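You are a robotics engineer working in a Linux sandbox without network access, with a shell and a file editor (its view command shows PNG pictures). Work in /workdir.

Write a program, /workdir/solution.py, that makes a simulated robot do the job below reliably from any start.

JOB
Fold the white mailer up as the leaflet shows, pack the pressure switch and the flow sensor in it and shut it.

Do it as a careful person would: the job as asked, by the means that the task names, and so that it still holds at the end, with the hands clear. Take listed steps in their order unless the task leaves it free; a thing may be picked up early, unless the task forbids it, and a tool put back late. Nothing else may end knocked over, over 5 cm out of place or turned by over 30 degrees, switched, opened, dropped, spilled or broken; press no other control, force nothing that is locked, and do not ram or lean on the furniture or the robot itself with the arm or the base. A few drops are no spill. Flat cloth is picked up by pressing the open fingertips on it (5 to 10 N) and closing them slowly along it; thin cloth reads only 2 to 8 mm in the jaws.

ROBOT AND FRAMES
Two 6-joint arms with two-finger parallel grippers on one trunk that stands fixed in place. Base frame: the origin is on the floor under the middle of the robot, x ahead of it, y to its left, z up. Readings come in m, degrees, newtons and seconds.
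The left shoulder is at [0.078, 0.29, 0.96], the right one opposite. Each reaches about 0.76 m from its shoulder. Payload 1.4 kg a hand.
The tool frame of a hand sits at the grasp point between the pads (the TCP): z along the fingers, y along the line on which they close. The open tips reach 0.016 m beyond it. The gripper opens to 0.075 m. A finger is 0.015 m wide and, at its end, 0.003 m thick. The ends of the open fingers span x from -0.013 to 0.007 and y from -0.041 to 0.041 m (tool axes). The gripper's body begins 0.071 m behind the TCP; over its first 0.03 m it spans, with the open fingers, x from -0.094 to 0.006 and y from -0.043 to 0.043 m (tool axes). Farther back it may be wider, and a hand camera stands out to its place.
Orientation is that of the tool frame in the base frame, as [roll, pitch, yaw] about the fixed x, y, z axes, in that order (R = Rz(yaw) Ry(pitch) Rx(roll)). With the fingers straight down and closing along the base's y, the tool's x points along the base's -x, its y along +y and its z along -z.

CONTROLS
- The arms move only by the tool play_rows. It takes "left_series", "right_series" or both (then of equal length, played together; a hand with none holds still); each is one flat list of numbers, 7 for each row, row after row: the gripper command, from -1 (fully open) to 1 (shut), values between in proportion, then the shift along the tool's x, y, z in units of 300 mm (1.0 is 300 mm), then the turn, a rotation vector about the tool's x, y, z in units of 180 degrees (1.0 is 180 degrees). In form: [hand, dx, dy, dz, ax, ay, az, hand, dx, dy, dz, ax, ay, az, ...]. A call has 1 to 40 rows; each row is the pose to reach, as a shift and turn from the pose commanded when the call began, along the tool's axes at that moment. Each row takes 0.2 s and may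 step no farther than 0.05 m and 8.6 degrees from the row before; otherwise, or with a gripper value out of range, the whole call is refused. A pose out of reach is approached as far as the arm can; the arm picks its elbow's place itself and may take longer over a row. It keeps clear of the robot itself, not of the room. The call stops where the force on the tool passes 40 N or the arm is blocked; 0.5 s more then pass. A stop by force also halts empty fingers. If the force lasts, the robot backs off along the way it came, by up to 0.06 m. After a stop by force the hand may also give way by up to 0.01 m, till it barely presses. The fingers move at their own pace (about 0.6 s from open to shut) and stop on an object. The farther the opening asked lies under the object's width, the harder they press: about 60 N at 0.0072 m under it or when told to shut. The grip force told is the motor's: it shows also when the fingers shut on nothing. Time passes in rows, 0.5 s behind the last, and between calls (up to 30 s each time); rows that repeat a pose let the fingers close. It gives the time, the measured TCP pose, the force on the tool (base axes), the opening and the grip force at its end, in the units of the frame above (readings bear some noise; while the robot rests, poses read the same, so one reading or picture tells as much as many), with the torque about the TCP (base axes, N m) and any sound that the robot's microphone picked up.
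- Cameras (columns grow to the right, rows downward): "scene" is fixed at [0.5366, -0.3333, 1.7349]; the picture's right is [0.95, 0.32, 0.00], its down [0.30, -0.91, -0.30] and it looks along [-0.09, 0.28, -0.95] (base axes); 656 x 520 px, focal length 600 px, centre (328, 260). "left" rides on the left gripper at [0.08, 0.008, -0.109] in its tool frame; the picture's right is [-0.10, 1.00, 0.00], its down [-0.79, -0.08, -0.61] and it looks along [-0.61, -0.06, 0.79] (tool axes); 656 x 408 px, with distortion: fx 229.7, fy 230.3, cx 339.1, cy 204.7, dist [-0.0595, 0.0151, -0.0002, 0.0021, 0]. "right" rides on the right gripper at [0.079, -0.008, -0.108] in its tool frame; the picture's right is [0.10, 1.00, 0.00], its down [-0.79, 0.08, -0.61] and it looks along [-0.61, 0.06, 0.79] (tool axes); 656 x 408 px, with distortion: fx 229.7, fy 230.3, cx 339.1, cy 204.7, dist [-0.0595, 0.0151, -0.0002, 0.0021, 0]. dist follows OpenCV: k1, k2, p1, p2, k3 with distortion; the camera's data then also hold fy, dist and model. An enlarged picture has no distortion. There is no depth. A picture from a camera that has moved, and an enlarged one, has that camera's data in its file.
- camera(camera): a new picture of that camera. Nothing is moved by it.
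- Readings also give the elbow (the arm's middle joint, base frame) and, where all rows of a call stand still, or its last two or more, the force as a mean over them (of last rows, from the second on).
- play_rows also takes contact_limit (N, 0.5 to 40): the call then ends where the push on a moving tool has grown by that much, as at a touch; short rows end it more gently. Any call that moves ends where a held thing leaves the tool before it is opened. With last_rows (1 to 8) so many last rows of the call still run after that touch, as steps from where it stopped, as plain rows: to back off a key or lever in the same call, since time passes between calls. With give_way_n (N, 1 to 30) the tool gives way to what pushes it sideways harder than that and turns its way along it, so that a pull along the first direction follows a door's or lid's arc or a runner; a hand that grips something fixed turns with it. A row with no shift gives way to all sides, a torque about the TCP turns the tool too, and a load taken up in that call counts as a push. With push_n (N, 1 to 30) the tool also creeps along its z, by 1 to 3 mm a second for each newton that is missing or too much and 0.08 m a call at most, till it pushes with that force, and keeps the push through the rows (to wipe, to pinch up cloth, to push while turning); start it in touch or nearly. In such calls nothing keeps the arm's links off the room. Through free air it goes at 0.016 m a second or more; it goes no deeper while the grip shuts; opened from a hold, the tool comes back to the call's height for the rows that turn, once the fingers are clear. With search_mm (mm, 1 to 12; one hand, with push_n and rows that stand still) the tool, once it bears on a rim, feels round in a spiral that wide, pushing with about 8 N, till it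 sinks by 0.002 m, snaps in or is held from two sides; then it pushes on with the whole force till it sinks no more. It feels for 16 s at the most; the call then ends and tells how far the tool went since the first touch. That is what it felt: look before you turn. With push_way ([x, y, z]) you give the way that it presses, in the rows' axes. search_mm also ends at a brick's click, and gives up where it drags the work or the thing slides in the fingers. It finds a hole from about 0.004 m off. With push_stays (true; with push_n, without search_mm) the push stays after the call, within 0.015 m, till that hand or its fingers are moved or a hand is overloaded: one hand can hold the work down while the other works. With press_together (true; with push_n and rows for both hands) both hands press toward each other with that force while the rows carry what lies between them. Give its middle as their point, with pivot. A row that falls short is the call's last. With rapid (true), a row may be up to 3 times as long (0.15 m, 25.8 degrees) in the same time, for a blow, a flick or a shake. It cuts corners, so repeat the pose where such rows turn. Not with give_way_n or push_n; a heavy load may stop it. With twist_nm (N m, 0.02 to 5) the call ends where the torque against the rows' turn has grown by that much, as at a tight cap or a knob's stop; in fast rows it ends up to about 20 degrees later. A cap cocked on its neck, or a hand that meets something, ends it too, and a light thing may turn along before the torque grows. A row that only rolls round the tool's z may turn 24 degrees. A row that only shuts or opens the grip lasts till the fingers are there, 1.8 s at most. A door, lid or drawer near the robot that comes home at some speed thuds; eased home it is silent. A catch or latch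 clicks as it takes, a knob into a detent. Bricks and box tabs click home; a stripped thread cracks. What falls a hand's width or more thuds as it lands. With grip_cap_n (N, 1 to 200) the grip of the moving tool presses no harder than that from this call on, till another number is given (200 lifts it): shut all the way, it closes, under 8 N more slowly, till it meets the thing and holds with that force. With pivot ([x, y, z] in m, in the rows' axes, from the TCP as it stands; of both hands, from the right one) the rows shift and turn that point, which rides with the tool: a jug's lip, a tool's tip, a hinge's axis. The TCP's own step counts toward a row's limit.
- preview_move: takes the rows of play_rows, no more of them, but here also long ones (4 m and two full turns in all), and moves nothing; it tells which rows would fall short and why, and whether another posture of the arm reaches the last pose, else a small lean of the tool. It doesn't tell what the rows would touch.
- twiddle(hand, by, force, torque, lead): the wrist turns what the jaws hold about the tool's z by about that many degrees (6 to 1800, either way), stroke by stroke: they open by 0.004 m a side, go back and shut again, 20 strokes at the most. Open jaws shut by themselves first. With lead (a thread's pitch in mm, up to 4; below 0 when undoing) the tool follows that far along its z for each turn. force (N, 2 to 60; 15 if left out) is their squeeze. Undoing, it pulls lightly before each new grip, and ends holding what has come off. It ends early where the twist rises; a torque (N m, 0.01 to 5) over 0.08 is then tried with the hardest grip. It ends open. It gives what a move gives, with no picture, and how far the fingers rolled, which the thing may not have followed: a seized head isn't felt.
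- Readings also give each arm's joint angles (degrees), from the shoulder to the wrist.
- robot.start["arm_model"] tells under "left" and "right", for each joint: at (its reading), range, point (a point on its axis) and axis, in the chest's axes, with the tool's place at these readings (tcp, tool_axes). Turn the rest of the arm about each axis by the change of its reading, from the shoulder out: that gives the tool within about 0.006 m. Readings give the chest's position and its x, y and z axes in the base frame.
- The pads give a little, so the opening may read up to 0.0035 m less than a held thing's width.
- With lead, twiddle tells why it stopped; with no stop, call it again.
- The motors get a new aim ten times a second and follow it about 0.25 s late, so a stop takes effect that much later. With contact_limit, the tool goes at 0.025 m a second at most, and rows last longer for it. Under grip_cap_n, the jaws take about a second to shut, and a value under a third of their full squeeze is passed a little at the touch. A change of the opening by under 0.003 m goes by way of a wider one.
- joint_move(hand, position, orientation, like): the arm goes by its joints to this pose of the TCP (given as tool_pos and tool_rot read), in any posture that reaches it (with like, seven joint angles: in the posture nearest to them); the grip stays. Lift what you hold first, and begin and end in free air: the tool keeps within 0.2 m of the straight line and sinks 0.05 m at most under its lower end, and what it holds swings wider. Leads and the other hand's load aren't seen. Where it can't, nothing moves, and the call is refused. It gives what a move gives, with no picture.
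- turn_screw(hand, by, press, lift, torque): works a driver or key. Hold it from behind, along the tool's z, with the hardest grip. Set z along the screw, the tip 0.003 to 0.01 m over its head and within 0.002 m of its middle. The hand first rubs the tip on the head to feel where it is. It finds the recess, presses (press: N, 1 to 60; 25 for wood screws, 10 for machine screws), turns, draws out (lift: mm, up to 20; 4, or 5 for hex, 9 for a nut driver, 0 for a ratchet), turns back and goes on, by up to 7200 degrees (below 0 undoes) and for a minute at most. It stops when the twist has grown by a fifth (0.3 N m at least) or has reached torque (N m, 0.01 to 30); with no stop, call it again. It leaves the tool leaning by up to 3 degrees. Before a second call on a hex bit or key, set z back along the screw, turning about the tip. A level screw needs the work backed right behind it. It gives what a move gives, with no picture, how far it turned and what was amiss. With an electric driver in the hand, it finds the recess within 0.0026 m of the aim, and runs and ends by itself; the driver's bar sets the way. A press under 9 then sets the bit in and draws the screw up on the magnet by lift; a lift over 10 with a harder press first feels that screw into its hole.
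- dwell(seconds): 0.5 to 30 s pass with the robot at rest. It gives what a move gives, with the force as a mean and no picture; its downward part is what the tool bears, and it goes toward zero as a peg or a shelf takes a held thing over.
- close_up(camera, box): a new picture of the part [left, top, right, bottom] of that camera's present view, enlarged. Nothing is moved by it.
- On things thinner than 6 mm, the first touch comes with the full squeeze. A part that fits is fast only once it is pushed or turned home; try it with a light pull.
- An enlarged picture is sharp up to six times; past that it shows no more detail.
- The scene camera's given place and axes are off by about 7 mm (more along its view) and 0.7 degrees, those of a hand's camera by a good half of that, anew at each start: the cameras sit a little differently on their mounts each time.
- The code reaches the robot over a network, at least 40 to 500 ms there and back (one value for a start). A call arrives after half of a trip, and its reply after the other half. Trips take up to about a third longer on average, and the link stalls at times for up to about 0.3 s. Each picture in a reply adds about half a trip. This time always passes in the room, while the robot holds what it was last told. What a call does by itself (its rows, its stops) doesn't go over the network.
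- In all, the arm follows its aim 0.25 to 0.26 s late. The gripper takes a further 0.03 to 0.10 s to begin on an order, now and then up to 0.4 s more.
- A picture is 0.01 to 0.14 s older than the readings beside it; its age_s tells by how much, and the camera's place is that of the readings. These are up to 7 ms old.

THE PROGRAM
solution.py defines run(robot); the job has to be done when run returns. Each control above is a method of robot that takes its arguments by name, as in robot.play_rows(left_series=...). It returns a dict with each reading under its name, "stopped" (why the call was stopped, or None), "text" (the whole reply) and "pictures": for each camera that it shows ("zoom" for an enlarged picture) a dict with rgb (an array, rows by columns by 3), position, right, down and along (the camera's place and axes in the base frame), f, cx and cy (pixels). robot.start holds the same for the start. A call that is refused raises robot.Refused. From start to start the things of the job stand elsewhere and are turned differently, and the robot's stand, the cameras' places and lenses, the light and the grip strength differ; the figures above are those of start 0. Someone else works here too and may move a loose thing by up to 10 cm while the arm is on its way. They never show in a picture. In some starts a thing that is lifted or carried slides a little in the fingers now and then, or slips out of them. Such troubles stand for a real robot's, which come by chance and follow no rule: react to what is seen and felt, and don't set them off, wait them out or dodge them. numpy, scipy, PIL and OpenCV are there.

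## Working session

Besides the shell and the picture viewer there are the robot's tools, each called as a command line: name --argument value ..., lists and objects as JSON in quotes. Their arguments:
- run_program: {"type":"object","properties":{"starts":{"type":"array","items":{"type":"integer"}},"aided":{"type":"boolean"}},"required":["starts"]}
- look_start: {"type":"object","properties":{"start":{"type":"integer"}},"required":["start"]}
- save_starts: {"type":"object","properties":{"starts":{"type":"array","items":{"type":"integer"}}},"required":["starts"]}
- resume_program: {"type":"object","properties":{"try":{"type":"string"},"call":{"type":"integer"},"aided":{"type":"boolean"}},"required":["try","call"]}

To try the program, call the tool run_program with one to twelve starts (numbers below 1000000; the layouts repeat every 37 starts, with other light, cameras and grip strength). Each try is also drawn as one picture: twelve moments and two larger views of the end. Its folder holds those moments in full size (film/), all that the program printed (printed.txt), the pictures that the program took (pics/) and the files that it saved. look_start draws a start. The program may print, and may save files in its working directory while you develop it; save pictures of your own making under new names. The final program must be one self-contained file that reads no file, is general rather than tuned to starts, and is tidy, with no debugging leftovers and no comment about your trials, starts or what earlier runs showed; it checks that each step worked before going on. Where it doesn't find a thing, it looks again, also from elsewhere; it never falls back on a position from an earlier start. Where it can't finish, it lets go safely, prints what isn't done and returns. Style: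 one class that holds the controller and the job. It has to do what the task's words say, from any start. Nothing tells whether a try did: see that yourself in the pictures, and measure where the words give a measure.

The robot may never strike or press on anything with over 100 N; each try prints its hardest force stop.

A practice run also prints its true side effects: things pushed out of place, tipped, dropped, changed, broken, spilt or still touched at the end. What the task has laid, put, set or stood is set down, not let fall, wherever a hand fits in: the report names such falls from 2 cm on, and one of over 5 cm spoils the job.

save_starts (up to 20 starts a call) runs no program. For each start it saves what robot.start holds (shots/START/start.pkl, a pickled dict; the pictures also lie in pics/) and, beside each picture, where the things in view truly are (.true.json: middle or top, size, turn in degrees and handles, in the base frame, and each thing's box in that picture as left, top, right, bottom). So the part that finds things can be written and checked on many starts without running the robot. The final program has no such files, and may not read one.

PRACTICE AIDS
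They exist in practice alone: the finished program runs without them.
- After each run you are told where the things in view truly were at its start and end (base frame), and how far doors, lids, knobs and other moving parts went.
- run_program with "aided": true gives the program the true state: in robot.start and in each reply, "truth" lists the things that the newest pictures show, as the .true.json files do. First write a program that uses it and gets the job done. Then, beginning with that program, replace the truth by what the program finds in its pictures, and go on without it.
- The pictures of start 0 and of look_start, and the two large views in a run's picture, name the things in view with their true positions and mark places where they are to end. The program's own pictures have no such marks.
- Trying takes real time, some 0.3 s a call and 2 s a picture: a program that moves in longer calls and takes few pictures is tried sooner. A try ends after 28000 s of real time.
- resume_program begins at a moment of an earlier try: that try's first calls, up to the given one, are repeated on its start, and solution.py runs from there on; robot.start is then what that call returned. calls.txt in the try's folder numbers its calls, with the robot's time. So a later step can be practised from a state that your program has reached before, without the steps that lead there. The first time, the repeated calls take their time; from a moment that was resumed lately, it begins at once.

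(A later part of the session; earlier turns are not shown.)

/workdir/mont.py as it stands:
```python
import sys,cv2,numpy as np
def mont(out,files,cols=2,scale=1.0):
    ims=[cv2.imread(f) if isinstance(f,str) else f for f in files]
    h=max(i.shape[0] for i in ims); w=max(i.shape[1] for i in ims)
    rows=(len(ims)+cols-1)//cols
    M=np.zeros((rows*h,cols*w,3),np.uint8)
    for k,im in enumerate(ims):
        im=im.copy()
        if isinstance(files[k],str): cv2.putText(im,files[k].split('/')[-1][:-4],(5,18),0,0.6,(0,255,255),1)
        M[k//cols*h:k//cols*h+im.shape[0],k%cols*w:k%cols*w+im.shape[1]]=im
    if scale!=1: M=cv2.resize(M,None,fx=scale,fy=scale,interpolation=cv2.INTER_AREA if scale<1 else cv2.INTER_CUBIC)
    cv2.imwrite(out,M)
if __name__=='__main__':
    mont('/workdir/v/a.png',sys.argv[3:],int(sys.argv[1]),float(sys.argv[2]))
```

```bash
cd /workdir; ls; ls exp src; wc -l exp/*.py src/*.py *.py; cat mk.py; cat dry.py; cat show.sh
```

```text
ana.py
cal1.py
cal2.py
cal3.py
cal4.py
cal5.py
chk.py
clr.py
dry.py
exp
fmap.py
g1.py
geo0.py
lay.py
mk.py
mont.py
pics
reach.py
rect.py
runs
shots
show.sh
solution.py
src
st1.py
start0
t1.py
v
exp:
box0.py
e1.py
e10.py
e11.py
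e12.py
e13.py
e14.py
e15.py
e16.py
e17.py
e18.py
e19.py
e2.py
e20.py
e3.py
e4.py
e5.py
e6.py
e7.py
e8.py
e9.py
lib0.py
lib1.py
vis0.py

src:
a_geo.py
    49 exp/box0.py
    13 exp/e1.py
    24 exp/e10.py
     9 exp/e11.py
    14 exp/e12.py
    19 exp/e13.py
    22 exp/e14.py
    14 exp/e15.py
     7 exp/e16.py
     4 exp/e17.py
     8 exp/e18.py
     6 exp/e19.py
    29 exp/e2.py
    14 exp/e20.py
    13 exp/e3.py
    22 exp/e4.py
    20 exp/e5.py
    17 exp/e6.py
    23 exp/e7.py
    14 exp/e8.py
    29 exp/e9.py
   100 exp/lib0.py
   247 exp/lib1.py
    47 exp/vis0.py
   227 src/a_geo.py
    12 ana.py
    12 cal1.py
    40 cal2.py
    16 cal3.py
    41 cal4.py
    15 cal5.py
    23 chk.py
    33 clr.py
    38 dry.py
    15 fmap.py
    13 g1.py
    14 geo0.py
    13 lay.py
    16 mk.py
    14 mont.py
    18 reach.py
    10 rect.py
   419 solution.py
    14 st1.py
    13 t1.py
  1780 total
"""mk.py experiment start [run call]: assemble solution.py for an experiment"""
import sys,pickle,base64
d=pickle.load(open('/workdir/v/cals.pkl','rb'))[int(sys.argv[2])]; d['state']=None
if len(sys.argv)>3:
    l=[l for l in pickle.load(open(sys.argv[3]+'/log.pkl','rb')) if l['n']==int(sys.argv[4])][-1]; d['state']=(l['cmd'],l['grip'],l['n'],l['st'])
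src=''.join(open(f'/workdir/exp/{f}.py').read() for f in ('lib0','box0','lib1'))
src+=f"import base64\nD=pickle.loads(base64.b64decode({base64.b64encode(pickle.dumps(d))!r}))\nSC=D['sc']\n"
src+=open(f'/workdir/exp/{sys.argv[1]}.py').read()
src+='''
def run(robot):
    b=Cell(robot,D['model'],D['cal'],D['B'],D['state'])
    try: job(b,lambda *a,**k:b.at('left',*a,**k),lambda *a,**k:b.at('right',*a,**k))
    except SystemExit: pass
    finally: b.save()
'''
open('/workdir/solution.py','w').write(src)
"""kinematic dry run of solution.py: no physics"""
import sys,pickle,numpy as np,importlib.util,os
from scipy.spatial.transform import Rotation as Rot
sp=importlib.util.spec_from_file_location('s','/workdir/solution.py'); S=importlib.util.module_from_spec(sp); sp.loader.exec_module(S)
class Fake:
    def __init__(s):
        s.start=pickle.load(open(f'/workdir/shots/{sys.argv[1]}/start.pkl','rb')); s.st={k:v for k,v in s.start.items() if k!='pictures'}; s.st['stopped']=None; s.t=0
        s.K={h:S.Kin(s.start['arm_model'][h],np.array([0,0,.96])) for h in('left','right')}
        s.cmd={h:S.pose(s.st[h+'_tool_pos'],Rot.from_euler('xyz',s.st[h+'_tool_rot'],degrees=True).as_matrix()) for h in s.K}
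        if S.D['state']:
            for h in s.K:
                q=min((s.K[h].ik(S.D['state'][0][h],S.SEED[:5]+[k]) for k in(0,-90,90)),key=lambda r:r[1])[0]; s.st[h+'_joint angles']=list(np.insert(q,2,0)); s.set(h,S.D['state'][0][h])
            s.start=dict(s.st)
    def set(s,h,T):
        s.cmd[h]=T; q,e=s.K[h].ik(T,np.array(s.st[h+'_joint angles'])[[0,1,3,4,5,6]])
        s.st[h+'_joint angles']=list(np.insert(q,2,0)); s.st[h+'_tool_pos']=T[:3,3]; s.st[h+'_tool_rot']=Rot.from_matrix(T[:3,:3]).as_euler('xyz',degrees=True)
    def play_rows(s,**k):
        A=dict(s.cmd); W={}; Rw={h:np.reshape(k[h+'_series'],(-1,7)) for h in s.K if h+'_series' in k}; rows=list(Rw.values())[0]
        def w(key,v,lim,txt=''):
            if v<lim and v<W.get(key,(1e9,))[0]: W[key]=(round(v),txt)
        for i in range(len(rows)):
            for h in Rw: r=Rw[h][i]; s.set(h,A[h]@S.pose(r[1:4]*.3,Rot.from_rotvec(r[4:]*np.pi).as_matrix()))
            Q={h:np.array(s.st[h+'_joint angles'])[[0,1,3,4,5,6]] for h in s.K}; B={h:S.balls(s.K[h],Q[h]) for h in Q}; nm=B['left'][1]
            for h in Rw:
                X=B[h][0]*1e3; d=np.hypot(np.maximum(0,X[:,0]-160),np.maximum(0,np.maximum(X[:,2]-856,785-X[:,2])))-X[:,3]; w(h[0]+'beam',d.min(),35,nm[d.argmin()])
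                d=X[10:,2]-X[10:,3]-740; w(h[0]+'table',d.min(),8,nm[10+d.argmin()])
                m=np.minimum(Q[h]-s.K[h].range[:,0],s.K[h].range[:,1]-Q[h])-[0,0,15,0,0,0]; w(h[0]+'joint',m.min(),8,str(m.argmin()+1))
            X,Y=B['left'][0],B['right'][0]; d=(np.linalg.norm(X[:,None,:3]-Y[None,:,:3],axis=2)-X[:,None,3]-Y[None,:,3])*1e3; i,j=np.unravel_index(d.argmin(),d.shape); w('arms',d.min(),40,nm[i]+'-'+nm[j])
        if W: print(sys._getframe(1).f_locals['s'].n+1,sys._getframe(1).f_locals['tag'],W)
        s.t+=len(rows)*.2+.8; return dict(s.st)
    def camera(s,camera): return dict(s.st,pictures=s.start.get('pictures') or {camera:None})
    def close_up(s,**k): return dict(s.st,pictures={'zoom':None})
    def dwell(s,**k): return dict(s.st)
os.makedirs('/tmp/dry',exist_ok=True); os.chdir('/tmp/dry'); f=Fake(); S.DRY=True; S.run(f)
L=open('out.txt').read().split('\n'); k=0
for i,l in enumerate(L):
    if 'UNREACH' in l and 'UNREACH' not in L[i+1]: print(l,'->',L[i+1][:30])
print('time',round(f.t),'calls',len([l for l in L if l[:1].isdigit()]))
#!/bin/bash
R=${3:-$(ls -dt /workdir/runs/* | head -1)}; date; echo $R; cat $R/out.txt; cd /workdir; P=$(ls $R/pics/*.png 2>/dev/null| grep -v /000_); [ -n "$P" ] && python3 mont.py ${1:-3} ${2:-0.8} $P; true
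```

```bash
cd /workdir; cat src/a_geo.py
```

```text
"""Folds the white mailer, packs the pressure switch and the flow sensor in it and shuts it.

Lengths are in mm and angles in degrees. The world frame is the robot's base frame raised to the bench top.
The mailer's frame lies on the bench under the middle of its floor: u to its right, v toward its lid, z up.
"""
import itertools
from collections import namedtuple

import cv2
import numpy as np
from scipy.ndimage import map_coordinates
from scipy.optimize import least_squares
from scipy.spatial.transform import Rotation

inv, norm = np.linalg.inv, np.linalg.norm
X, Y, Z = np.eye(3)
LEFT, RIGHT = -1, 1
HANDS = {LEFT: "left", RIGHT: "right"}


# ---------------------------------------------------------------- poses

def cos(degrees):
    return np.cos(np.radians(degrees))


def sin(degrees):
    return np.sin(np.radians(degrees))


def atan(y, x):
    return np.degrees(np.arctan2(y, x))


def wrap(degrees):
    return (degrees + 180) % 360 - 180


def unit(v):
    v = np.asarray(v, float)
    return v / np.maximum(norm(v, axis=-1, keepdims=True), 1e-12)


def pose(position=(0, 0, 0), rotation=np.eye(3)):
    position, rotation = np.asarray(position), np.asarray(rotation)
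    out = np.zeros(np.broadcast_shapes(position.shape[:-1], rotation.shape[:-2]) + (4, 4))
    out[..., :3, :3], out[..., :3, 3], out[..., 3, 3] = rotation, position, 1
    return out


def turn(axis, degrees, about=(0, 0, 0)):
    """The motion that turns round an axis through a point; degrees may be an array."""
    a, b, c = axis
    cross = np.array([[0, -c, b], [c, 0, -a], [-b, a, 0]])
    degrees = np.asarray(degrees, float)[..., None, None]
    rotation = np.eye(3) + sin(degrees) * cross + (1 - cos(degrees)) * (cross @ cross)
    return pose(about - rotation @ about, rotation)


def lying(x, y, yaw):
    return pose((x, y, 0)) @ turn(Z, yaw)


def yaw_of(frame):
    return atan(frame[1, 0], frame[0, 0])


def nudge(six):
    """A small motion from three shifts and a rotation vector."""
    return pose(six[:3], Rotation.from_rotvec(six[3:6], degrees=True).as_matrix())


def carry(frame, points):
    """Points given in a frame (or in each of a stack of frames), in the frame's parent."""
    points = np.asarray(points, float)
    if points.ndim == 1:
        return frame[..., :3, :3] @ points + frame[..., :3, 3]
    return points @ np.swapaxes(frame[..., :3, :3], -1, -2) + frame[..., None, :3, 3]


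def aim(tip, along, camera_side):
    """The hand's pose with its fingertips at a point, its fingers along a direction and its camera to one side."""
    z = unit(along)
    x = unit(camera_side - z * (z @ camera_side))
    return pose(tip, np.column_stack([x, np.cross(z, x), z]))


def leaning(heading, lean):
    """The direction that leans from straight down toward a heading."""
    return np.array([cos(heading) * sin(lean), sin(heading) * sin(lean), -cos(lean)])


def apart(a, b):
    """Distance and angle between poses."""
    trace = (a[..., :3, :3] * b[..., :3, :3]).sum((-1, -2))
    return norm(a[..., :3, 3] - b[..., :3, 3], axis=-1), np.degrees(np.arccos(np.clip((trace - 1) / 2, -1, 1)))


def between(a, b, shares):
    shares = np.asarray(shares)[:, None]
    twist = Rotation.from_matrix(a[:3, :3].T @ b[:3, :3]).as_rotvec()
    return pose(a[:3, 3] + shares * (b[:3, 3] - a[:3, 3]), a[:3, :3] @ Rotation.from_rotvec(shares * twist).as_matrix())


# ---------------------------------------------------------------- the arms
# A hand's pose is that of its tool frame moved out to the fingertips.

BENCH = 740.0
TIP = 16.0
JAWS = 75.0
SHOULDER_X, SHOULDER_Y, SHOULDER_Z = 60.0, 300.0, 960.0 - BENCH
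UPPER_ARM, FOREARM, FOREARM_RISE, WRIST, PALM, PALM_OFFSET = 264.0, 245.0, 60.0, 74.0, 166.3 + TIP, 43.9
JOINT_RANGE = np.array([[-148, 173], [-88, 118], [2, 175], [-88, 88], [2, 178], [-118, 118]], float)
JOINT_ZERO = np.array([0, 0, 90, 0, 90, 0], float)
JOINT_STIFFNESS = np.array([330, 330, 330, 15, 16, 11]) * 1e3 * np.pi / 180
PARKED = np.array([-25, -15, 125, 60, 90, 0], float)


def chain(side, joints):
    """The hand's pose, and a point and the direction of each joint's axis, for one or many sets of joint angles."""
    top = SHOULDER_Z + UPPER_ARM + FOREARM_RISE
    points = np.array([[0, 0, SHOULDER_Z], [20, 0, SHOULDER_Z], [20, 0, SHOULDER_Z + UPPER_ARM], [20 + FOREARM, 0, top],
                       [20 + FOREARM + WRIST, 0, top], [55 + FOREARM + WRIST, 0, top]]) + (SHOULDER_X, -side * SHOULDER_Y, 0)
    axes = np.array([side * Z, Y, Y, Y, -side * Z, side * X])
    link, moved_points, moved_axes = np.eye(4), [], []
    for point, axis, angle in zip(points, axes, np.moveaxis(joints - JOINT_ZERO, -1, 0)):
        link = link @ turn(axis, angle, point)
        moved_points.append(carry(link, point))
        moved_axes.append(link[..., :3, :3] @ axis)
    hand = link @ pose(points[4] + (PALM, 0, -PALM_OFFSET), np.column_stack([-Z, Y, X]))
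    return hand, np.stack(moved_points, -2), np.stack(moved_axes, -2)


def solve(side, hand):
    """Joint angles for one or many poses of the hand. Out of reach, the elbow's angle falls below its range."""
    wrist = carry(hand, (-PALM_OFFSET, 0, -PALM)) - (SHOULDER_X, -side * SHOULDER_Y, SHOULDER_Z)
    pan = atan(wrist[..., 1], wrist[..., 0])
    local = turn(Z, -pan) @ hand
    pitch = atan(-local[..., 2, 2], local[..., 0, 2])
    swing = np.degrees(np.arcsin(np.clip(local[..., 1, 2], -1, 1)))
    roll = atan(local[..., 1, 0], local[..., 1, 1])
    out = norm(wrist[..., :2], axis=-1) - 20 - WRIST * cos(pitch)
    up = wrist[..., 2] + WRIST * sin(pitch)
    lower = np.hypot(FOREARM, FOREARM_RISE)
    stretch = (out ** 2 + up ** 2 - UPPER_ARM ** 2 - lower ** 2) / (2 * UPPER_ARM * lower)
    bend = np.degrees(np.arccos(np.clip(stretch, -1, 1)))
    shoulder = atan(out, up) - atan(lower * sin(bend), UPPER_ARM + lower * cos(bend))
    elbow = bend + atan(FOREARM_RISE, FOREARM)
    return np.stack([side * pan, shoulder, np.where(stretch < 1, elbow, 100 * (1 - stretch)),
                     pitch - shoulder - elbow + 90, 90 - side * swing, side * roll], -1)


def beads(a, b, radius, count):
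    return np.column_stack([np.linspace(a, b, count), np.full(count, radius)])


FINGER_BALLS = np.vstack([beads((0, 0, -6), (0, 0, -36), 8, 3), beads((-15, 0, -36), (-75, 0, -78), 14, 5),
                          beads((-15, 0, -66), (-40, 0, -66), 22, 2)])
PALM_BALLS = np.vstack([beads((x, -33, -95), (x, 33, -95), 10, 5) for x in (-86, -65, -44, -24, -4)]
                       + [beads((-44, 0, -126), (-44, 0, -186), 30, 4), beads((-20, 0, -142), (70, 0, -142), 7, 6),
                          [(86, 0, -138, 18)]])
HAND_BALLS = np.vstack([FINGER_BALLS, PALM_BALLS])
BALL_RADII = np.r_[HAND_BALLS[:, 3], [30] * 6, [35] * 10, [40] * 4]


def hull(side, joints):
    """Middles of the balls (of BALL_RADII) that stand for an arm's bulk; the fingers come first."""
    hand, points, axes = chain(side, joints)
    shoulder, elbow, wrist, swivel = (points[..., i, :] for i in (1, 2, 3, 4))
    motor, across = -side * axes[..., 4, :], axes[..., 3, :]
    rods = ((swivel + 30 * motor, swivel + 75 * motor, 3), (swivel + 50 * motor, wrist, 3),
            (wrist - 15 * across, wrist + 15 * across, 2), (wrist, elbow, 8), ((shoulder + elbow) / 2, elbow, 4))
    return np.concatenate([carry(hand, HAND_BALLS[:, :3])] + [np.linspace(a, b, n, axis=-2) for a, b, n in rods], -2)


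def joint_room(joints):
    """Degrees left to the nearest end of a joint's range; a nearly straight elbow counts as an end."""
    return np.minimum(joints - JOINT_RANGE[:, 0] - (0, 0, 22, 0, 10, 0), JOINT_RANGE[:, 1] - joints - (0, 0, 10, 0, 10, 0))


def trunk_room(balls):
    """Clearance of an arm's balls from the robot's shoulder beam."""
    ahead = np.maximum(balls[..., 0] - 160, 0)
    beyond = np.maximum(np.abs(balls[..., 2] + BENCH - 820.5) - 35.5, 0)
    return (np.hypot(ahead, beyond) - BALL_RADII).min(-1)


# ---------------------------------------------------------------- the mailer

Panel = namedtuple("Panel", "parent hinge axis outline")
CARD = 3.0


def cut_panels():
    """The blank as it lies flat. Panels that come in pairs are named (kind, side)."""
    def both(half):
        return half + [(-u, v) for u, v in half[::-1] if u]

    ear = [(80, 54.7), (123, 54.7), (126.8, 58.8), (126.8, 88.6), (102, 103.2), (80, 104.8)]
    cut = {"floor": (None, (0, 0), X, both([(83.3, -51.5), (83.3, 51.5)])),
           "front": ("floor", (0, -51.5), -X, both([(0, -95.6), (5.5, -97), (9.3, -101), (10.9, -106.6), (80, -106.6), (80, -51.5)])),
           "back": ("floor", (0, 51.5), X, both([(80, 51.5), (80, 106.6)])),
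           "lid": ("back", (0, 106.6), X, both([(72.1, 106.6), (72.1, 206.1)])),
           "tuck": ("lid", (0, 206.1), X, both([(67, 206.1), (67, 235), (65.5, 242.3), (61.3, 248.5), (55, 252.7), (48, 254.2)]))}
    for side in HANDS:
        pairs = {"front ear": ("front", [(u, -v) for u, v in ear[::-1]]),
                 "back ear": ("back", ear),
                 "outer": ("floor", [(83.3, -51.5), (88, -53.1), (138.4, -53.1), (138.4, 53.1), (88, 53.1), (83.3, 51.5)]),
                 "top": (("outer", side), [(138.4, -49), (145.1, -48.7), (145.1, 48.7), (138.4, 49)]),
                 "inner": (("top", side), [(145.1, -48.7), (197.3, -45.8), (197.3, 45.8), (145.1, 48.7)]),
                 "wing": ("lid", [(72.1, 108.8), (79, 110), (87, 114), (95, 120.5), (103, 129.5), (110, 139.5),
                                  (117.3, 151.3), (117.3, 183.3), (72.1, 199)])}
        for kind, (parent, outline) in pairs.items():
            cut[kind, side] = (parent, (side * outline[0][0], 0), -side * Y, [(side * u, v) for u, v in outline][::side])
    return {name: Panel(parent, np.r_[hinge, CARD / 2], axis, np.column_stack([outline, np.full(len(outline), CARD / 2)]))
            for name, (parent, hinge, axis, outline) in cut.items()}


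PANELS = cut_panels()


def folded(name, angles):
    """The motion that takes a panel from the flat blank to where the creases' angles put it."""
    panel = PANELS[name]
    if panel.parent is None:
        return np.eye(4)
    return folded(panel.parent, angles) @ turn(panel.axis, angles.get(name, 0), panel.hinge)
```

```bash
cd /workdir; cat exp/lib1.py
```

```text
DRY=False
STIFF=np.array([330,330,330,15,16,11.])
def dT(x): return pose(x[:3],Rot.from_rotvec(x[3:6]).as_matrix())
CAL_SIGMA=np.r_[.3,.3,.3,3,3,3,[3]*3,[.3]*3,[15]*3]
def true_fk(K,p,q):
    T,pt,a=K.chain(q); c=tf(T,[-0.044,0,-0.095]); g=np.zeros(6)
    for j,ms in ((3,((0.47,pt[4]),(0.4,pt[5]),(0.7,c))),(4,((0.4,pt[5]),(0.7,c)))):
        r=sum(m*(x-pt[j]) for m,x in ms); g[j]=-9.81*(r[1]*a[j][0]-r[0]*a[j][1])
    R=rot('y',-1.2)
    return pose(pt[0]-R@pt[0]+p[12:15]*1e-3,R)@K.fk(q+p[:6]+[0,1.2,0,0,0,0]+g*[0,0,0,.48,1.25,0])
def true_ik(K,p,G,q):
    N=G
    for _ in range(4):
        q,e=K.ik(N,q); T=true_fk(K,p,q); F=K.fk(q)
        if np.abs(T-G).max()<3e-5: break
        N=pose(F[:3,3]+G[:3,3]-T[:3,3],G[:3,:3]@T[:3,:3].T@F[:3,:3])
    return q,e
def unit(v): v=np.array(v,float); return v/np.linalg.norm(v)
def aim(z,x):
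    z=unit(z); x=unit(np.array(x)-z*(z@x)); return np.c_[x,np.cross(z,x),z]
def lean(d,deg): return unit(np.r_[d[:2],0])*np.sin(np.radians(deg))+[0,0,-np.cos(np.radians(deg))]
class Cell(Bot):
    """poses in true coordinates; points in box mm, height above the table"""
    def __init__(s,robot,model,cal,B,state=None):
        Bot.__init__(s,robot); s.kin={h:Kin(model[h],np.array([0,0,.96])) for h in s.cmd}; s.cal=cal; s.setB(B); s.out=open('out.txt','w')
        s.pt={h:np.array([0,0,16.]) for h in s.cmd}
        s.F={h:np.zeros(3) for h in s.cmd}
        s.goal={h:true_fk(s.kin[h],cal[h],s.kin[h].ik(s.cmd[h],s.q(h))[0]) for h in s.cmd}
        if state: s.cmd,s.grip,s.n,(s.goal,s.F,s.pt,s.B,s.ang)=state
    def note(s,kind,r,tag=None):
        if r.get('stopped'): s.last=r; s.cmd={h:s.meas(h) for h in s.cmd}
        Bot.note(s,kind,r,tag); s.log[-1]['st']=(dict(s.goal),dict(s.F),dict(s.pt),s.B.copy(),dict(s.__dict__.get('ang',{})))
    def setB(s,B): s.B=B.copy(); s.B[2,3]=0.74
    def say(s,*a): print(*a,file=s.out,flush=True)
    def true(s,h): return true_fk(s.kin[h],s.cal[h],s.kin[h].ik(s.meas(h),s.q(h))[0])
    def at(s,h,p,R=None,pt=None):
        if pt is not None: s.pt[h]=np.array(pt,float)
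        R=s.__dict__.setdefault('lastR',{}).get(h,s.goal[h][:3,:3]) if R is None else s.B[:3,:3]@R
        s.__dict__.setdefault('lastR',{})[h]=R
        return pose(tf(s.B,np.array(p)/1e3)-R@s.pt[h]/1e3,R)
    def tip(s,h,T=None): return tf(inv(s.B)@(s.true(h) if T is None else T),s.pt[h]/1e3)*1e3
    def rows(s,h,goals,step=0.02,turn=7):
        out=[]; A=s.goal[h]; g=s.grip[h]; K=s.kin[h]; q=s.q(h)
        for G in goals if isinstance(goals,list) else [goals]:
            F0=s.F[h]
            if isinstance(G,tuple):
                for x in G[1:]:
                    if np.isscalar(x): g=x/1e3
                    else: s.F[h]=s.B[:3,:3]@np.array(x,float)
                G=G[0]
            n=int(max(1,np.ceil(np.linalg.norm(s.F[h]-F0)/4),np.ceil(np.linalg.norm(G[:3,3]-A[:3,3])/step),np.ceil(np.degrees(np.linalg.norm(rv(A[:3,:3].T@G[:3,:3])))/turn)))
            P=pose(s.pt[h]/1e3,np.eye(3))
            for i in range(n):
                q,e=true_ik(K,s.cal[h],blend(A@P,G@P,(i+1)/n)@inv(P),q)
                T,pt,ax=K.chain(q); F=F0+(s.F[h]-F0)*(i+1)/n
                out.append((K.fk(q+np.degrees(np.cross(ax,tf(T,s.pt[h]/1e3)-pt)@F/STIFF)),g))
                if e>1e-3:
                    s.say('UNREACH',h,q,e*1e3)
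                    if not DRY: raise SystemExit
            A=G
        s.goal[h]=A; A=s.cmd[h]; fine=[]
        for T,g in out:
            n=int(max(1,np.ceil(np.linalg.norm(T[:3,3]-A[:3,3])/.048),np.ceil(np.degrees(np.linalg.norm(rv(A[:3,:3].T@T[:3,:3])))/8.4)))
            fine+=[(blend(A,T,(i+1)/n),g) for i in range(n)]; A=T
        return fine
    def force(s,h):
        K=s.kin[h]; q=K.ik(s.meas(h),s.q(h))[0]; qc=K.ik(s.cmd[h],q)[0]; T,pt,ax=K.chain(q); w=np.array([1,1,1,10,10,10.])
        return s.B[:3,:3].T@np.linalg.lstsq(np.cross(ax,tf(T,s.pt[h]/1e3)-pt)*w[:,None],np.radians(qc-q)*STIFF*w,rcond=None)[0]
    def mv(s,tag='',left=None,right=None,step=0.02,turn=7,**kw):
        g={h:v for h,v in (('left',left),('right',right)) if v is not None}
        r=s.play({h:s.rows(h,v,step,turn) for h,v in g.items()},tag,**kw); s.report(tag,g); return r
    def jmv(s,tag='',**g):
        rows={}
        for h,G in g.items():
            G,gr=G if isinstance(G,tuple) else (G,None)
            if isinstance(G,str): q=np.array(PARK[h],float); G=true_fk(s.kin[h],s.cal[h],q)
            else:
                q,e=min((true_ik(s.kin[h],s.cal[h],G,SEED[:5]+[k]) for k in (0,-90,90)),key=lambda r:r[1])
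                if e>1e-3: s.say('UNREACH',h,q,e*1e3); raise SystemExit
            rows[h]=jpath(s,h,q,None if gr is None else gr/1e3); s.goal[h]=G; s.F[h]=np.zeros(3)
        s.play(rows,tag); s.report(tag,g)
    def state(s): return true_state(s.log[-1]['reply'].get('truth') or [])
    def report(s,tag,hs):
        s.lastR={}
        r=s.last; B,ang,th=s.state(); t=f'{s.n} {tag}:'
        for h in hs: t+=f" {h[0].upper()} c{s.tip(h,s.goal[h]).round().astype(int)} t{s.tip(h)} F{s.force(h)} o{r[h+'_opening']*1e3:.0f}"
        if B is not None:
            m=th['white mailer']; d=(tf(inv(s.B),m['centre'])*1e3).round().astype(int); key=(tuple(d),m['yaw'],m['tilt'])
            if key!=getattr(s,'key',None): t+=f" box{d} {m['yaw']:.0f} {m['tilt']}"
            s.key=key
        old=s.__dict__.setdefault('ang',{})
        t+=' |'+''.join(f' {k}={v:.0f}' for k,v in sorted(ang.items()) if abs(v-old.get(k,0))>=1); old.update({k:v for k,v in ang.items() if abs(v-old.get(k,0))>=1})
        for k in r:
            if 'reach' in k or 'sound' in k or 'heard' in k: t+=f' {k}:{r[k]}'
        if r['stopped']: t+=' STOP'
        import re; s.say(re.sub(r'\[ +','[',re.sub(' +',' ',t)))
        if r['stopped'] or 'reach' in t: raise SystemExit
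    def snap(s,sc,p=(0,30,30),r=0.2):
        X=tf(s.B,np.array(p)/1e3); c=project(sc,X); w=r*sc['f']/((X-sc['position'])@sc['along'])
        s.zoom('scene',[max(0,c[0]-w),max(0,c[1]-w*.79),min(656,c[0]+w),min(520,c[1]+w*.79)]); s.report('snap',[])

def seg(a,b,r,n): return [np.r_[np.array(a)+(np.array(b)-a)*t,r] for t in np.linspace(0,1,n)]
TOOL={'tip':seg([0,0,10],[0,0,-20],8,3),'web':seg([-15,0,-20],[-75,0,-62],14,5)+seg([-15,0,-50],[-40,0,-50],22,2),
 'body':sum((seg([x,-33,-79],[x,33,-79],10,5) for x in (-86,-65,-44,-24,-4)),[]),'motor':seg([-44,0,-110],[-44,0,-170],30,4),'cam':seg([-20,0,-126],[70,0,-126],7,6)+[[86,0,-122,18]]}
def balls(K,q):
    T,pt,ax=K.chain(q); out=[];nm=[]
    for k,v in TOOL.items():
        v=np.array(v,float)/1e3; out+=list(np.c_[tf(T,v[:,:3]),v[:,3]]); nm+=[k]*len(v)
    c=pt[4]+ax[4]*((pt[5]-pt[4])@ax[4]); d=unit(pt[4]-c)
    for k,v in (('m5',seg(c+d*.03,c+d*.075,.03,3)),('l4',seg(c+d*.05,pt[3],.03,3)),('m4',seg(pt[3]-ax[3]*.015,pt[3]+ax[3]*.015,.035,2)),('fore',seg(pt[3],pt[2],.035,8)),('upper',seg(pt[1]*.5+pt[2]*.5,pt[2],.04,4))): out+=v; nm+=[k]*len(v)
    return np.array(out),nm
c=lambda a:np.cos(np.radians(a)); sn=lambda a:np.sin(np.radians(a)); Z=np.array([0,0,1.])
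def slide(b,x,y,yaw,pts={'left':(-115,0),'right':(115,0)},ln=8,back=0):
    for _ in range(3):
        a=(yaw-np.degrees(np.arctan2(b.B[1,0],b.B[0,0]))+180)%360-180; d=b.B[:3,:3].T@(np.array([x,y,.74])-b.B[:3,3])*1e3
        if abs(a)<6 and np.linalg.norm(d)<15: return
        B0=b.B; sg={'left':1,'right':-1}
        def P(h,t,z,F=0):
            p=lambda t:d*t+rot('z',a*t)@np.r_[pts[h],z]
            G=b.at(h,p(t),rot('z',a*t)@aim(lean([sg[h],0],ln),[sg[h]*back,-1,0]),pt=(0,0,16))
            return (G,0,-F*Z+0.55*F*unit(p(t+.01)-p(t))*(0<t<1))
        b.jmv('over',**{h:P(h,0,50)[:2] for h in pts})
        b.mv('down',**{h:[P(h,0,6),P(h,0,3,13)] for h in pts})
        b.mv('drag',**{h:[P(h,t,3,13) for t in np.r_[np.linspace(0,.999,13)[1:],.999,1]] for h in pts})
        b.mv('up',**{h:[P(h,1,4),P(h,1,70)] for h in pts})
        b.cam('scene'); b.setB(true_state(b.truth)[0] if not DRY else pose(tf(B0,d/1e3),rot('z',a)@B0[:3,:3]))
    raise SystemExit
def dwell(b,t): b.note('dwell',b.r.dwell(seconds=t)); b.report('dwell',[])
def pick(b,h,name,E,d,r,O,g,N,top=26):
    E=np.array(E,float); d=np.array(d,float); sg=-np.sign(O[:,1]@d); H=lambda *a,**k:b.at(h,*a,**k)
    b.say('---',name,g,N)
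    b.mv('down',**{h:[(H(E-7*d+12*Z,O,pt=(0,sg*g/2,16)),g,[0,0,0]),H(E-7*d+5*Z),H(E-6*d+1.5*Z)]})
    b.mv('in',**{h:[(H(E+Z),N*d*.5-2*Z),(H(E+d+Z),N*d-3*Z)]},step=.002)
    for A in ((2,8),range(14,top+1,6)):
        b.mv('arc',**{h:[(H(E+d*(r-(r-2)*c(a))+Z*(1+r*sn(a))),N*(d*c(a)-Z*sn(a))) for a in A]},step=.003)
    ok=DRY or b.ang.get(name,0)>8
    if not ok: b.mv('off',**{h:[(H(E+d*(r-(r+10)*c(top))+Z*(r+10)*sn(top)),[0,0,0]),H(E-10*d+12*Z)]})
    return ok
def fix(b):
    if not DRY: b.setB(b.state()[0])
def peek(b,h,w=55):
    b.zoom(h,[(345 if h=='right' else 333)-w,188-w*.62,(345 if h=='right' else 333)+w,188+w*.62]); b.report('peek',[])
def about(p,ax,a): R=rot(ax,a); p=np.array(p)/1e3; return pose(p-R@p,R)
def on(b,h,panel,ang,p,z,x,M=np.eye(4),o=0):
    F=frames(M@pose([0,0,.0015],np.eye(3)),ang)[panel]
    return b.at(h,tf(F,np.r_[p,o]/1e3)*1e3,F[:3,:3]@aim(np.r_[z,0],np.r_[x,0]),pt=(0,0,16))
HN={-1:'left',1:'right'}
def holdpose(b,s,r=30,a=85,M=np.eye(4),sl=35,U=45): return on(b,HN[s],'front',{'front':a},(s*(U+(r-30)*np.tan(np.radians(sl))),-51.5-r),(-s*sn(sl),c(sl)),(s,0),M)
def ears(b,s,fa=85,ba=78):
    h=HN[s]; O=aim(lean([-s,0.15],45),[s,0,0]); k='_l' if s<0 else '_r'
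    def P(f,a,r=36,o=5,up=0):
        F=frames(pose([0,0,.0015],np.eye(3)),{'front':fa,'back':ba,'fear'+k:a,'bear'+k:a})[('fear' if f<0 else 'bear')+k]
        return b.at(h,tf(F,np.array([s*(80+r),f*(51.5+20),-o])/1e3)*1e3+up*Z,O,pt=(0,0,16))
    b.jmv('over',**{h:(P(1,0,75,18,40),0)})
    b.mv('down',**{h:[P(1,0,70,18),P(1,0,38,18)]})
    for A in ((0,20,40,60),(80,100,120),(135,150,160)): b.mv('bear',**{h:[P(1,a) for a in A]})
    b.mv('out',**{h:[P(1,a,36,8) for a in (120,90,60)]+[P(-1,60,60,8,45),P(-1,0,50,14,45),P(-1,0,36,12)]})
    for A in ((0,20,40,60),(80,100,120),(135,145,155)): b.mv('fear',**{h:[P(-1,a) for a in A]})
    b.mv('out',**{h:[P(-1,a,36,8) for a in (120,90,60)]+[P(-1,60,60,8,45)]})
def sidepose(b,s,u,z,lam,g,v=-3,sl=30,F=None):
    O=rot('y',s*lam)@aim(lean([0,1],sl),[0,-1,0]); ctr=np.array([s*(u+g/2*c(lam)),v,z-g/2*sn(lam)])
    return (b.at(HN[s],ctr,O,pt=(0,0,16)),g)+(() if F is None else ([s*F[0],0,F[1]],))
def rollpose(b,s,ph,rho=33,N=2.5):
    u=80-rho*sn(ph)+4.85*c(ph); z=56.6+rho*c(ph)+4.85*sn(ph); lam=np.interp(ph,[0,45,90,135,170],[55,50,30,10,0])
    return sidepose(b,s,u,z,lam,max(0,(np.interp(ph,[0,30,120,170],[85,89,88,85.5])-u)/c(lam)),F=(-N*c(ph)*(ph<90),-N*sn(ph)))
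def sidewall(b,s,holdpose=holdpose):
    h=HN[s]; o=HN[-s]; S=lambda *a,**k:sidepose(b,s,*a,**k)
    b.jmv('out',**{h:S(215,60,55,0)})
    b.mv('tilt',**{o:[(holdpose(b,-s),[0,0,0]),holdpose(b,-s,M=about([-s*83,0,0],'y',-s*9))],h:[S(215,30,55,0),S(212,12,55,0)]}); b.cam(h)
    b.mv('in',**{h:[S(178,12,55,0),S(178,30,55,0)]},step=.01)
    b.mv('set',**{o:[holdpose(b,-s),(holdpose(b,-s),[0,0,-12])]})
    for A in ((25,35),(45,55),(65,75),(82,88)): b.mv('up',**{h:[S(83.3+r*c(a),1.5+r*sn(a),55,0,F=(-sn(a),c(a))) for a in A for r in [np.interp(a,[20,60],[97,90])]]})
    b.cam(h)
    for A in ((15,30,45),(60,75),(90,105),(120,135),(150,),(165,),(180,)): b.mv(f'roll{A[-1]}',**{h:[rollpose(b,s,a) for a in A]})
    b.cam(h)
def lidpose(b,s,d=0,a=88,M=np.eye(4),t=35): return on(b,HN[s],'lid',{'back':a},(s*(56+d*c(t)),160+d*sn(t)),(-s*c(t),-sn(t)),(0,-1),M)
def overfold(b,h,U,top=165,a0=65):
    O=aim(lean([-1,1],35),[1,-1,0])
    P=lambda a,r=44,o=5:b.at(h,np.array([U,-51.5-r*c(a)-o*sn(a),1.5+r*sn(a)-o*c(a)]),O,pt=(0,0,16))
    b.jmv('over',**{h:(P(a0,70,20),0)})
    b.mv('to',**{h:[P(a0,44,12)]})
    for A in ((a0,85,105),(120,135),(145,),(155,),(top,)): b.mv('over',**{h:[(P(a),3*np.array([0,sn(a),c(a)])) for a in A]})
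    b.cam(h)
    b.mv('back',**{h:[(P(a),[0,0,0]) for a in (140,120,100,80)]+[P(75,70,15)]})
def ears(b,s,fa=85,ba=78):
    h=HN[s]; k='_l' if s<0 else '_r'
    def P(f,a,r=None,o=7,up=0):
        F=frames(pose([0,0,.0015],np.eye(3)),{'front':fa,'back':ba,'fear'+k:a,'bear'+k:a})[('fear' if f<0 else 'bear')+k]
        tilt,yaw=(np.interp(a,[0,60],[24,10]),-a/10) if f>0 else (0,a/10)
        return b.at(h,tf(F,np.array([s*(80+(r or 27+a/10)),f*(51.5+24),-o])/1e3)*1e3+up*Z,rot('x',tilt)@rot('z',s*yaw)@aim(lean([-s,0],48),[s,0,0]),pt=(0,0,16))
    b.jmv('over',**{h:(P(1,0,75,20,30),0)})
    b.mv('down',**{h:[P(1,0,65,20),P(1,0,30,20)]})
    for A in ((0,20,40,60),(80,100,120),(135,150)): b.mv('bear',**{h:[P(1,a) for a in A]})
    b.mv('out',**{h:[P(1,a,40,9) for a in (120,90,60)]+[P(-1,60,60,8,45),P(-1,0,50,16,45),P(-1,0,30,16)]})
    for A in ((0,20,40,60),(80,100,120),(135,),(150,)): b.mv('fear',**{h:[P(-1,a) for a in A]})
    b.mv('out',**{h:[P(-1,a,40,9) for a in (120,90,60)]+[P(-1,60,60,8,45)]})
def ears(b,s,fa=85,ba=78,skip=0):
    h=HN[s]; k='_l' if s<0 else '_r'
    def P(f,a,r=None,o=6,up=0):
        F=frames(pose([0,0,.0015],np.eye(3)),{'front':fa,'back':ba,'fear'+k:a,'bear'+k:a})[('fear' if f<0 else 'bear')+k]
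        tilt,yaw=(np.interp(a,[0,60],[24,10]),-a/10) if f>0 else (np.interp(a,[0,140],[25,-10]),0)
        return b.at(h,tf(F,np.array([s*(80+(r or (27+a/10 if f>0 else 35+max(0,a-60)/14))),f*(51.5+(24 if f>0 else 18)),-o])/1e3)*1e3+up*Z,rot('x',tilt)@rot('z',s*yaw)@aim(lean([-s,0],48),[s,0,0]),pt=(0,0,16))
    if not skip:
        b.jmv('over',**{h:(P(1,0,75,20,30),0)})
        b.mv('down',**{h:[P(1,0,65,20),P(1,0,30,20)]})
        for A in ((0,20,40,60),(80,100,120),(135,150)): b.mv('bear',**{h:[P(1,a) for a in A]})
    b.mv('out',**{h:[P(1,a,40,9) for a in (120,90,60)]+[P(-1,60,60,8,45),P(-1,0,50,14,45),P(-1,0,35,14)]})
    for A in ((0,20),(40,60),(80,100,120),(135,),(150,)): b.mv('fear',**{h:[P(-1,a) for a in A]})
    b.mv('out',**{h:[P(-1,a,40,9) for a in (120,90,60)]+[P(-1,60,60,8,45)]})
    if not DRY and b.ang['fear'+k]<50: raise SystemExit
def flatear(b,s):
    h=HN[s]; O=aim(lean([-s,0],48),[s,0,0])
    P=lambda u,v,z,g:(b.at(h,[s*u,v-g/2,z],O,pt=(0,0,16)),g)
    b.mv('to',**{h:[P(125,-18,45,50),P(115,-18,24,50)]})
    b.mv('in',**{h:[P(70,-18,24,50),P(55,-22,24,46),P(47,-32,24,32)]},step=.01)
    b.mv('flat',**{h:[P(46,-40,24,18),P(46,-50,24,0),P(46,-50,24,0)]}); b.cam(h)
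    b.mv('open',**{h:[P(46,-40,24,16),P(50,-25,24,32),P(75,-14,24,45),P(115,-14,45,50)]}); b.cam(h); b.report('look',[])
def wallpose(b,s,M=np.eye(4)): return b.B@M@inv(b.B)@sidepose(b,s,80,28,0,0)[0]
def sidewall(b,s,holdpose):
    h=HN[s]; o=HN[-s]; S=lambda *a,**k:sidepose(b,s,*a,**k)
    b.jmv('out',**{h:S(215,60,55,0)})
    b.mv('tilt',**{o:[(holdpose(b,-s),[0,0,0]),holdpose(b,-s,M=about([-s*83,0,0],'y',-s*9))],h:[S(215,30,55,0),S(212,12,55,0)]})
    b.mv('in',**{h:[S(178,12,55,0),S(178,30,55,0)]},step=.01)
    b.mv('set',**{o:[holdpose(b,-s),(holdpose(b,-s),[0,0,-12])]})
    for A in ((25,35,45,55),(65,75,82,88)): b.mv('up',**{h:[S(83.3+r*c(a),1.5+r*sn(a),55,0,F=(-sn(a),c(a))) for a in A for r in [np.interp(a,[20,60],[97,90])]]})
    for A in ((15,30,45),(60,75,90,105),(120,135,150)): b.mv(f'roll{A[-1]}',**{h:[rollpose(b,s,a) for a in A]})
    b.mv('close',**{h:[S(68,31,5,17,F=(0,0)),S(80,29,6,0),S(80,29,6,0)]})
    for lam in (0,-6,-10,0): b.mv(f'rock{lam}',**{h:[S(80,29,lam,0,F=(0,-3))]*2})
def presstop(b,s):
    h=HN[s]; O=aim(lean([-s*.3,1],8),[s,0,0])
    P=lambda z,F=0:(b.at(h,[s*78,-15,z],O,pt=(0,0,16)),0,[0,0,-F])
    b.jmv('over',**{h:P(85)[:2]}); b.mv('press',**{h:[P(62),P(58,18),P(58,18)]}); b.mv('up',**{h:[P(60),P(85)]})
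def wingpose(b,s,ang,u,n,g,t=22,v=146):
    """pushing finger's tip at u, n mm in front of the lid's middle plane"""
    return (on(b,HN[s],'lid',ang,(s*u,v),(-s*c(t),-sn(t)),(0,-1),o=n-g/2),g)
def wing(b,s,ang):
    h=HN[s]; W=lambda *a,**k:wingpose(b,s,ang,*a,**k)
    b.jmv('beside',**{h:W(160,-22,0,v=165)})
    b.mv('behind',**{h:[W(140,-22,0),W(97,-22,0)]})
    b.mv('wing',**{h:[W(97,-5,0),W(98,10,0),W(92,22,45)]},step=.01)
    b.mv('wing',**{h:[W(75,27,45),W(58,24,42),W(50,15,30)]},step=.01)
    b.mv('flat',**{h:[W(50,9,18),W(50,1.5,0),W(50,1.5,0)]})
def wingoff(b,s,ang):
    W=lambda *a,**k:wingpose(b,s,ang,*a,**k)
    b.mv('off',**{HN[s]:[W(50,1.5,0)+([0,0,0],),W(50,10,18),W(56,24,38),W(80,30,45),W(140,30,45,v=165)]})
def tuckpose(b,s,ang,r,n,g,sl=40,U=5):
    return (on(b,HN[s],'lid',ang,(s*U,206.1+r),(-s*sn(sl),-c(sl)),(s,0),o=n-g/2),g)
```

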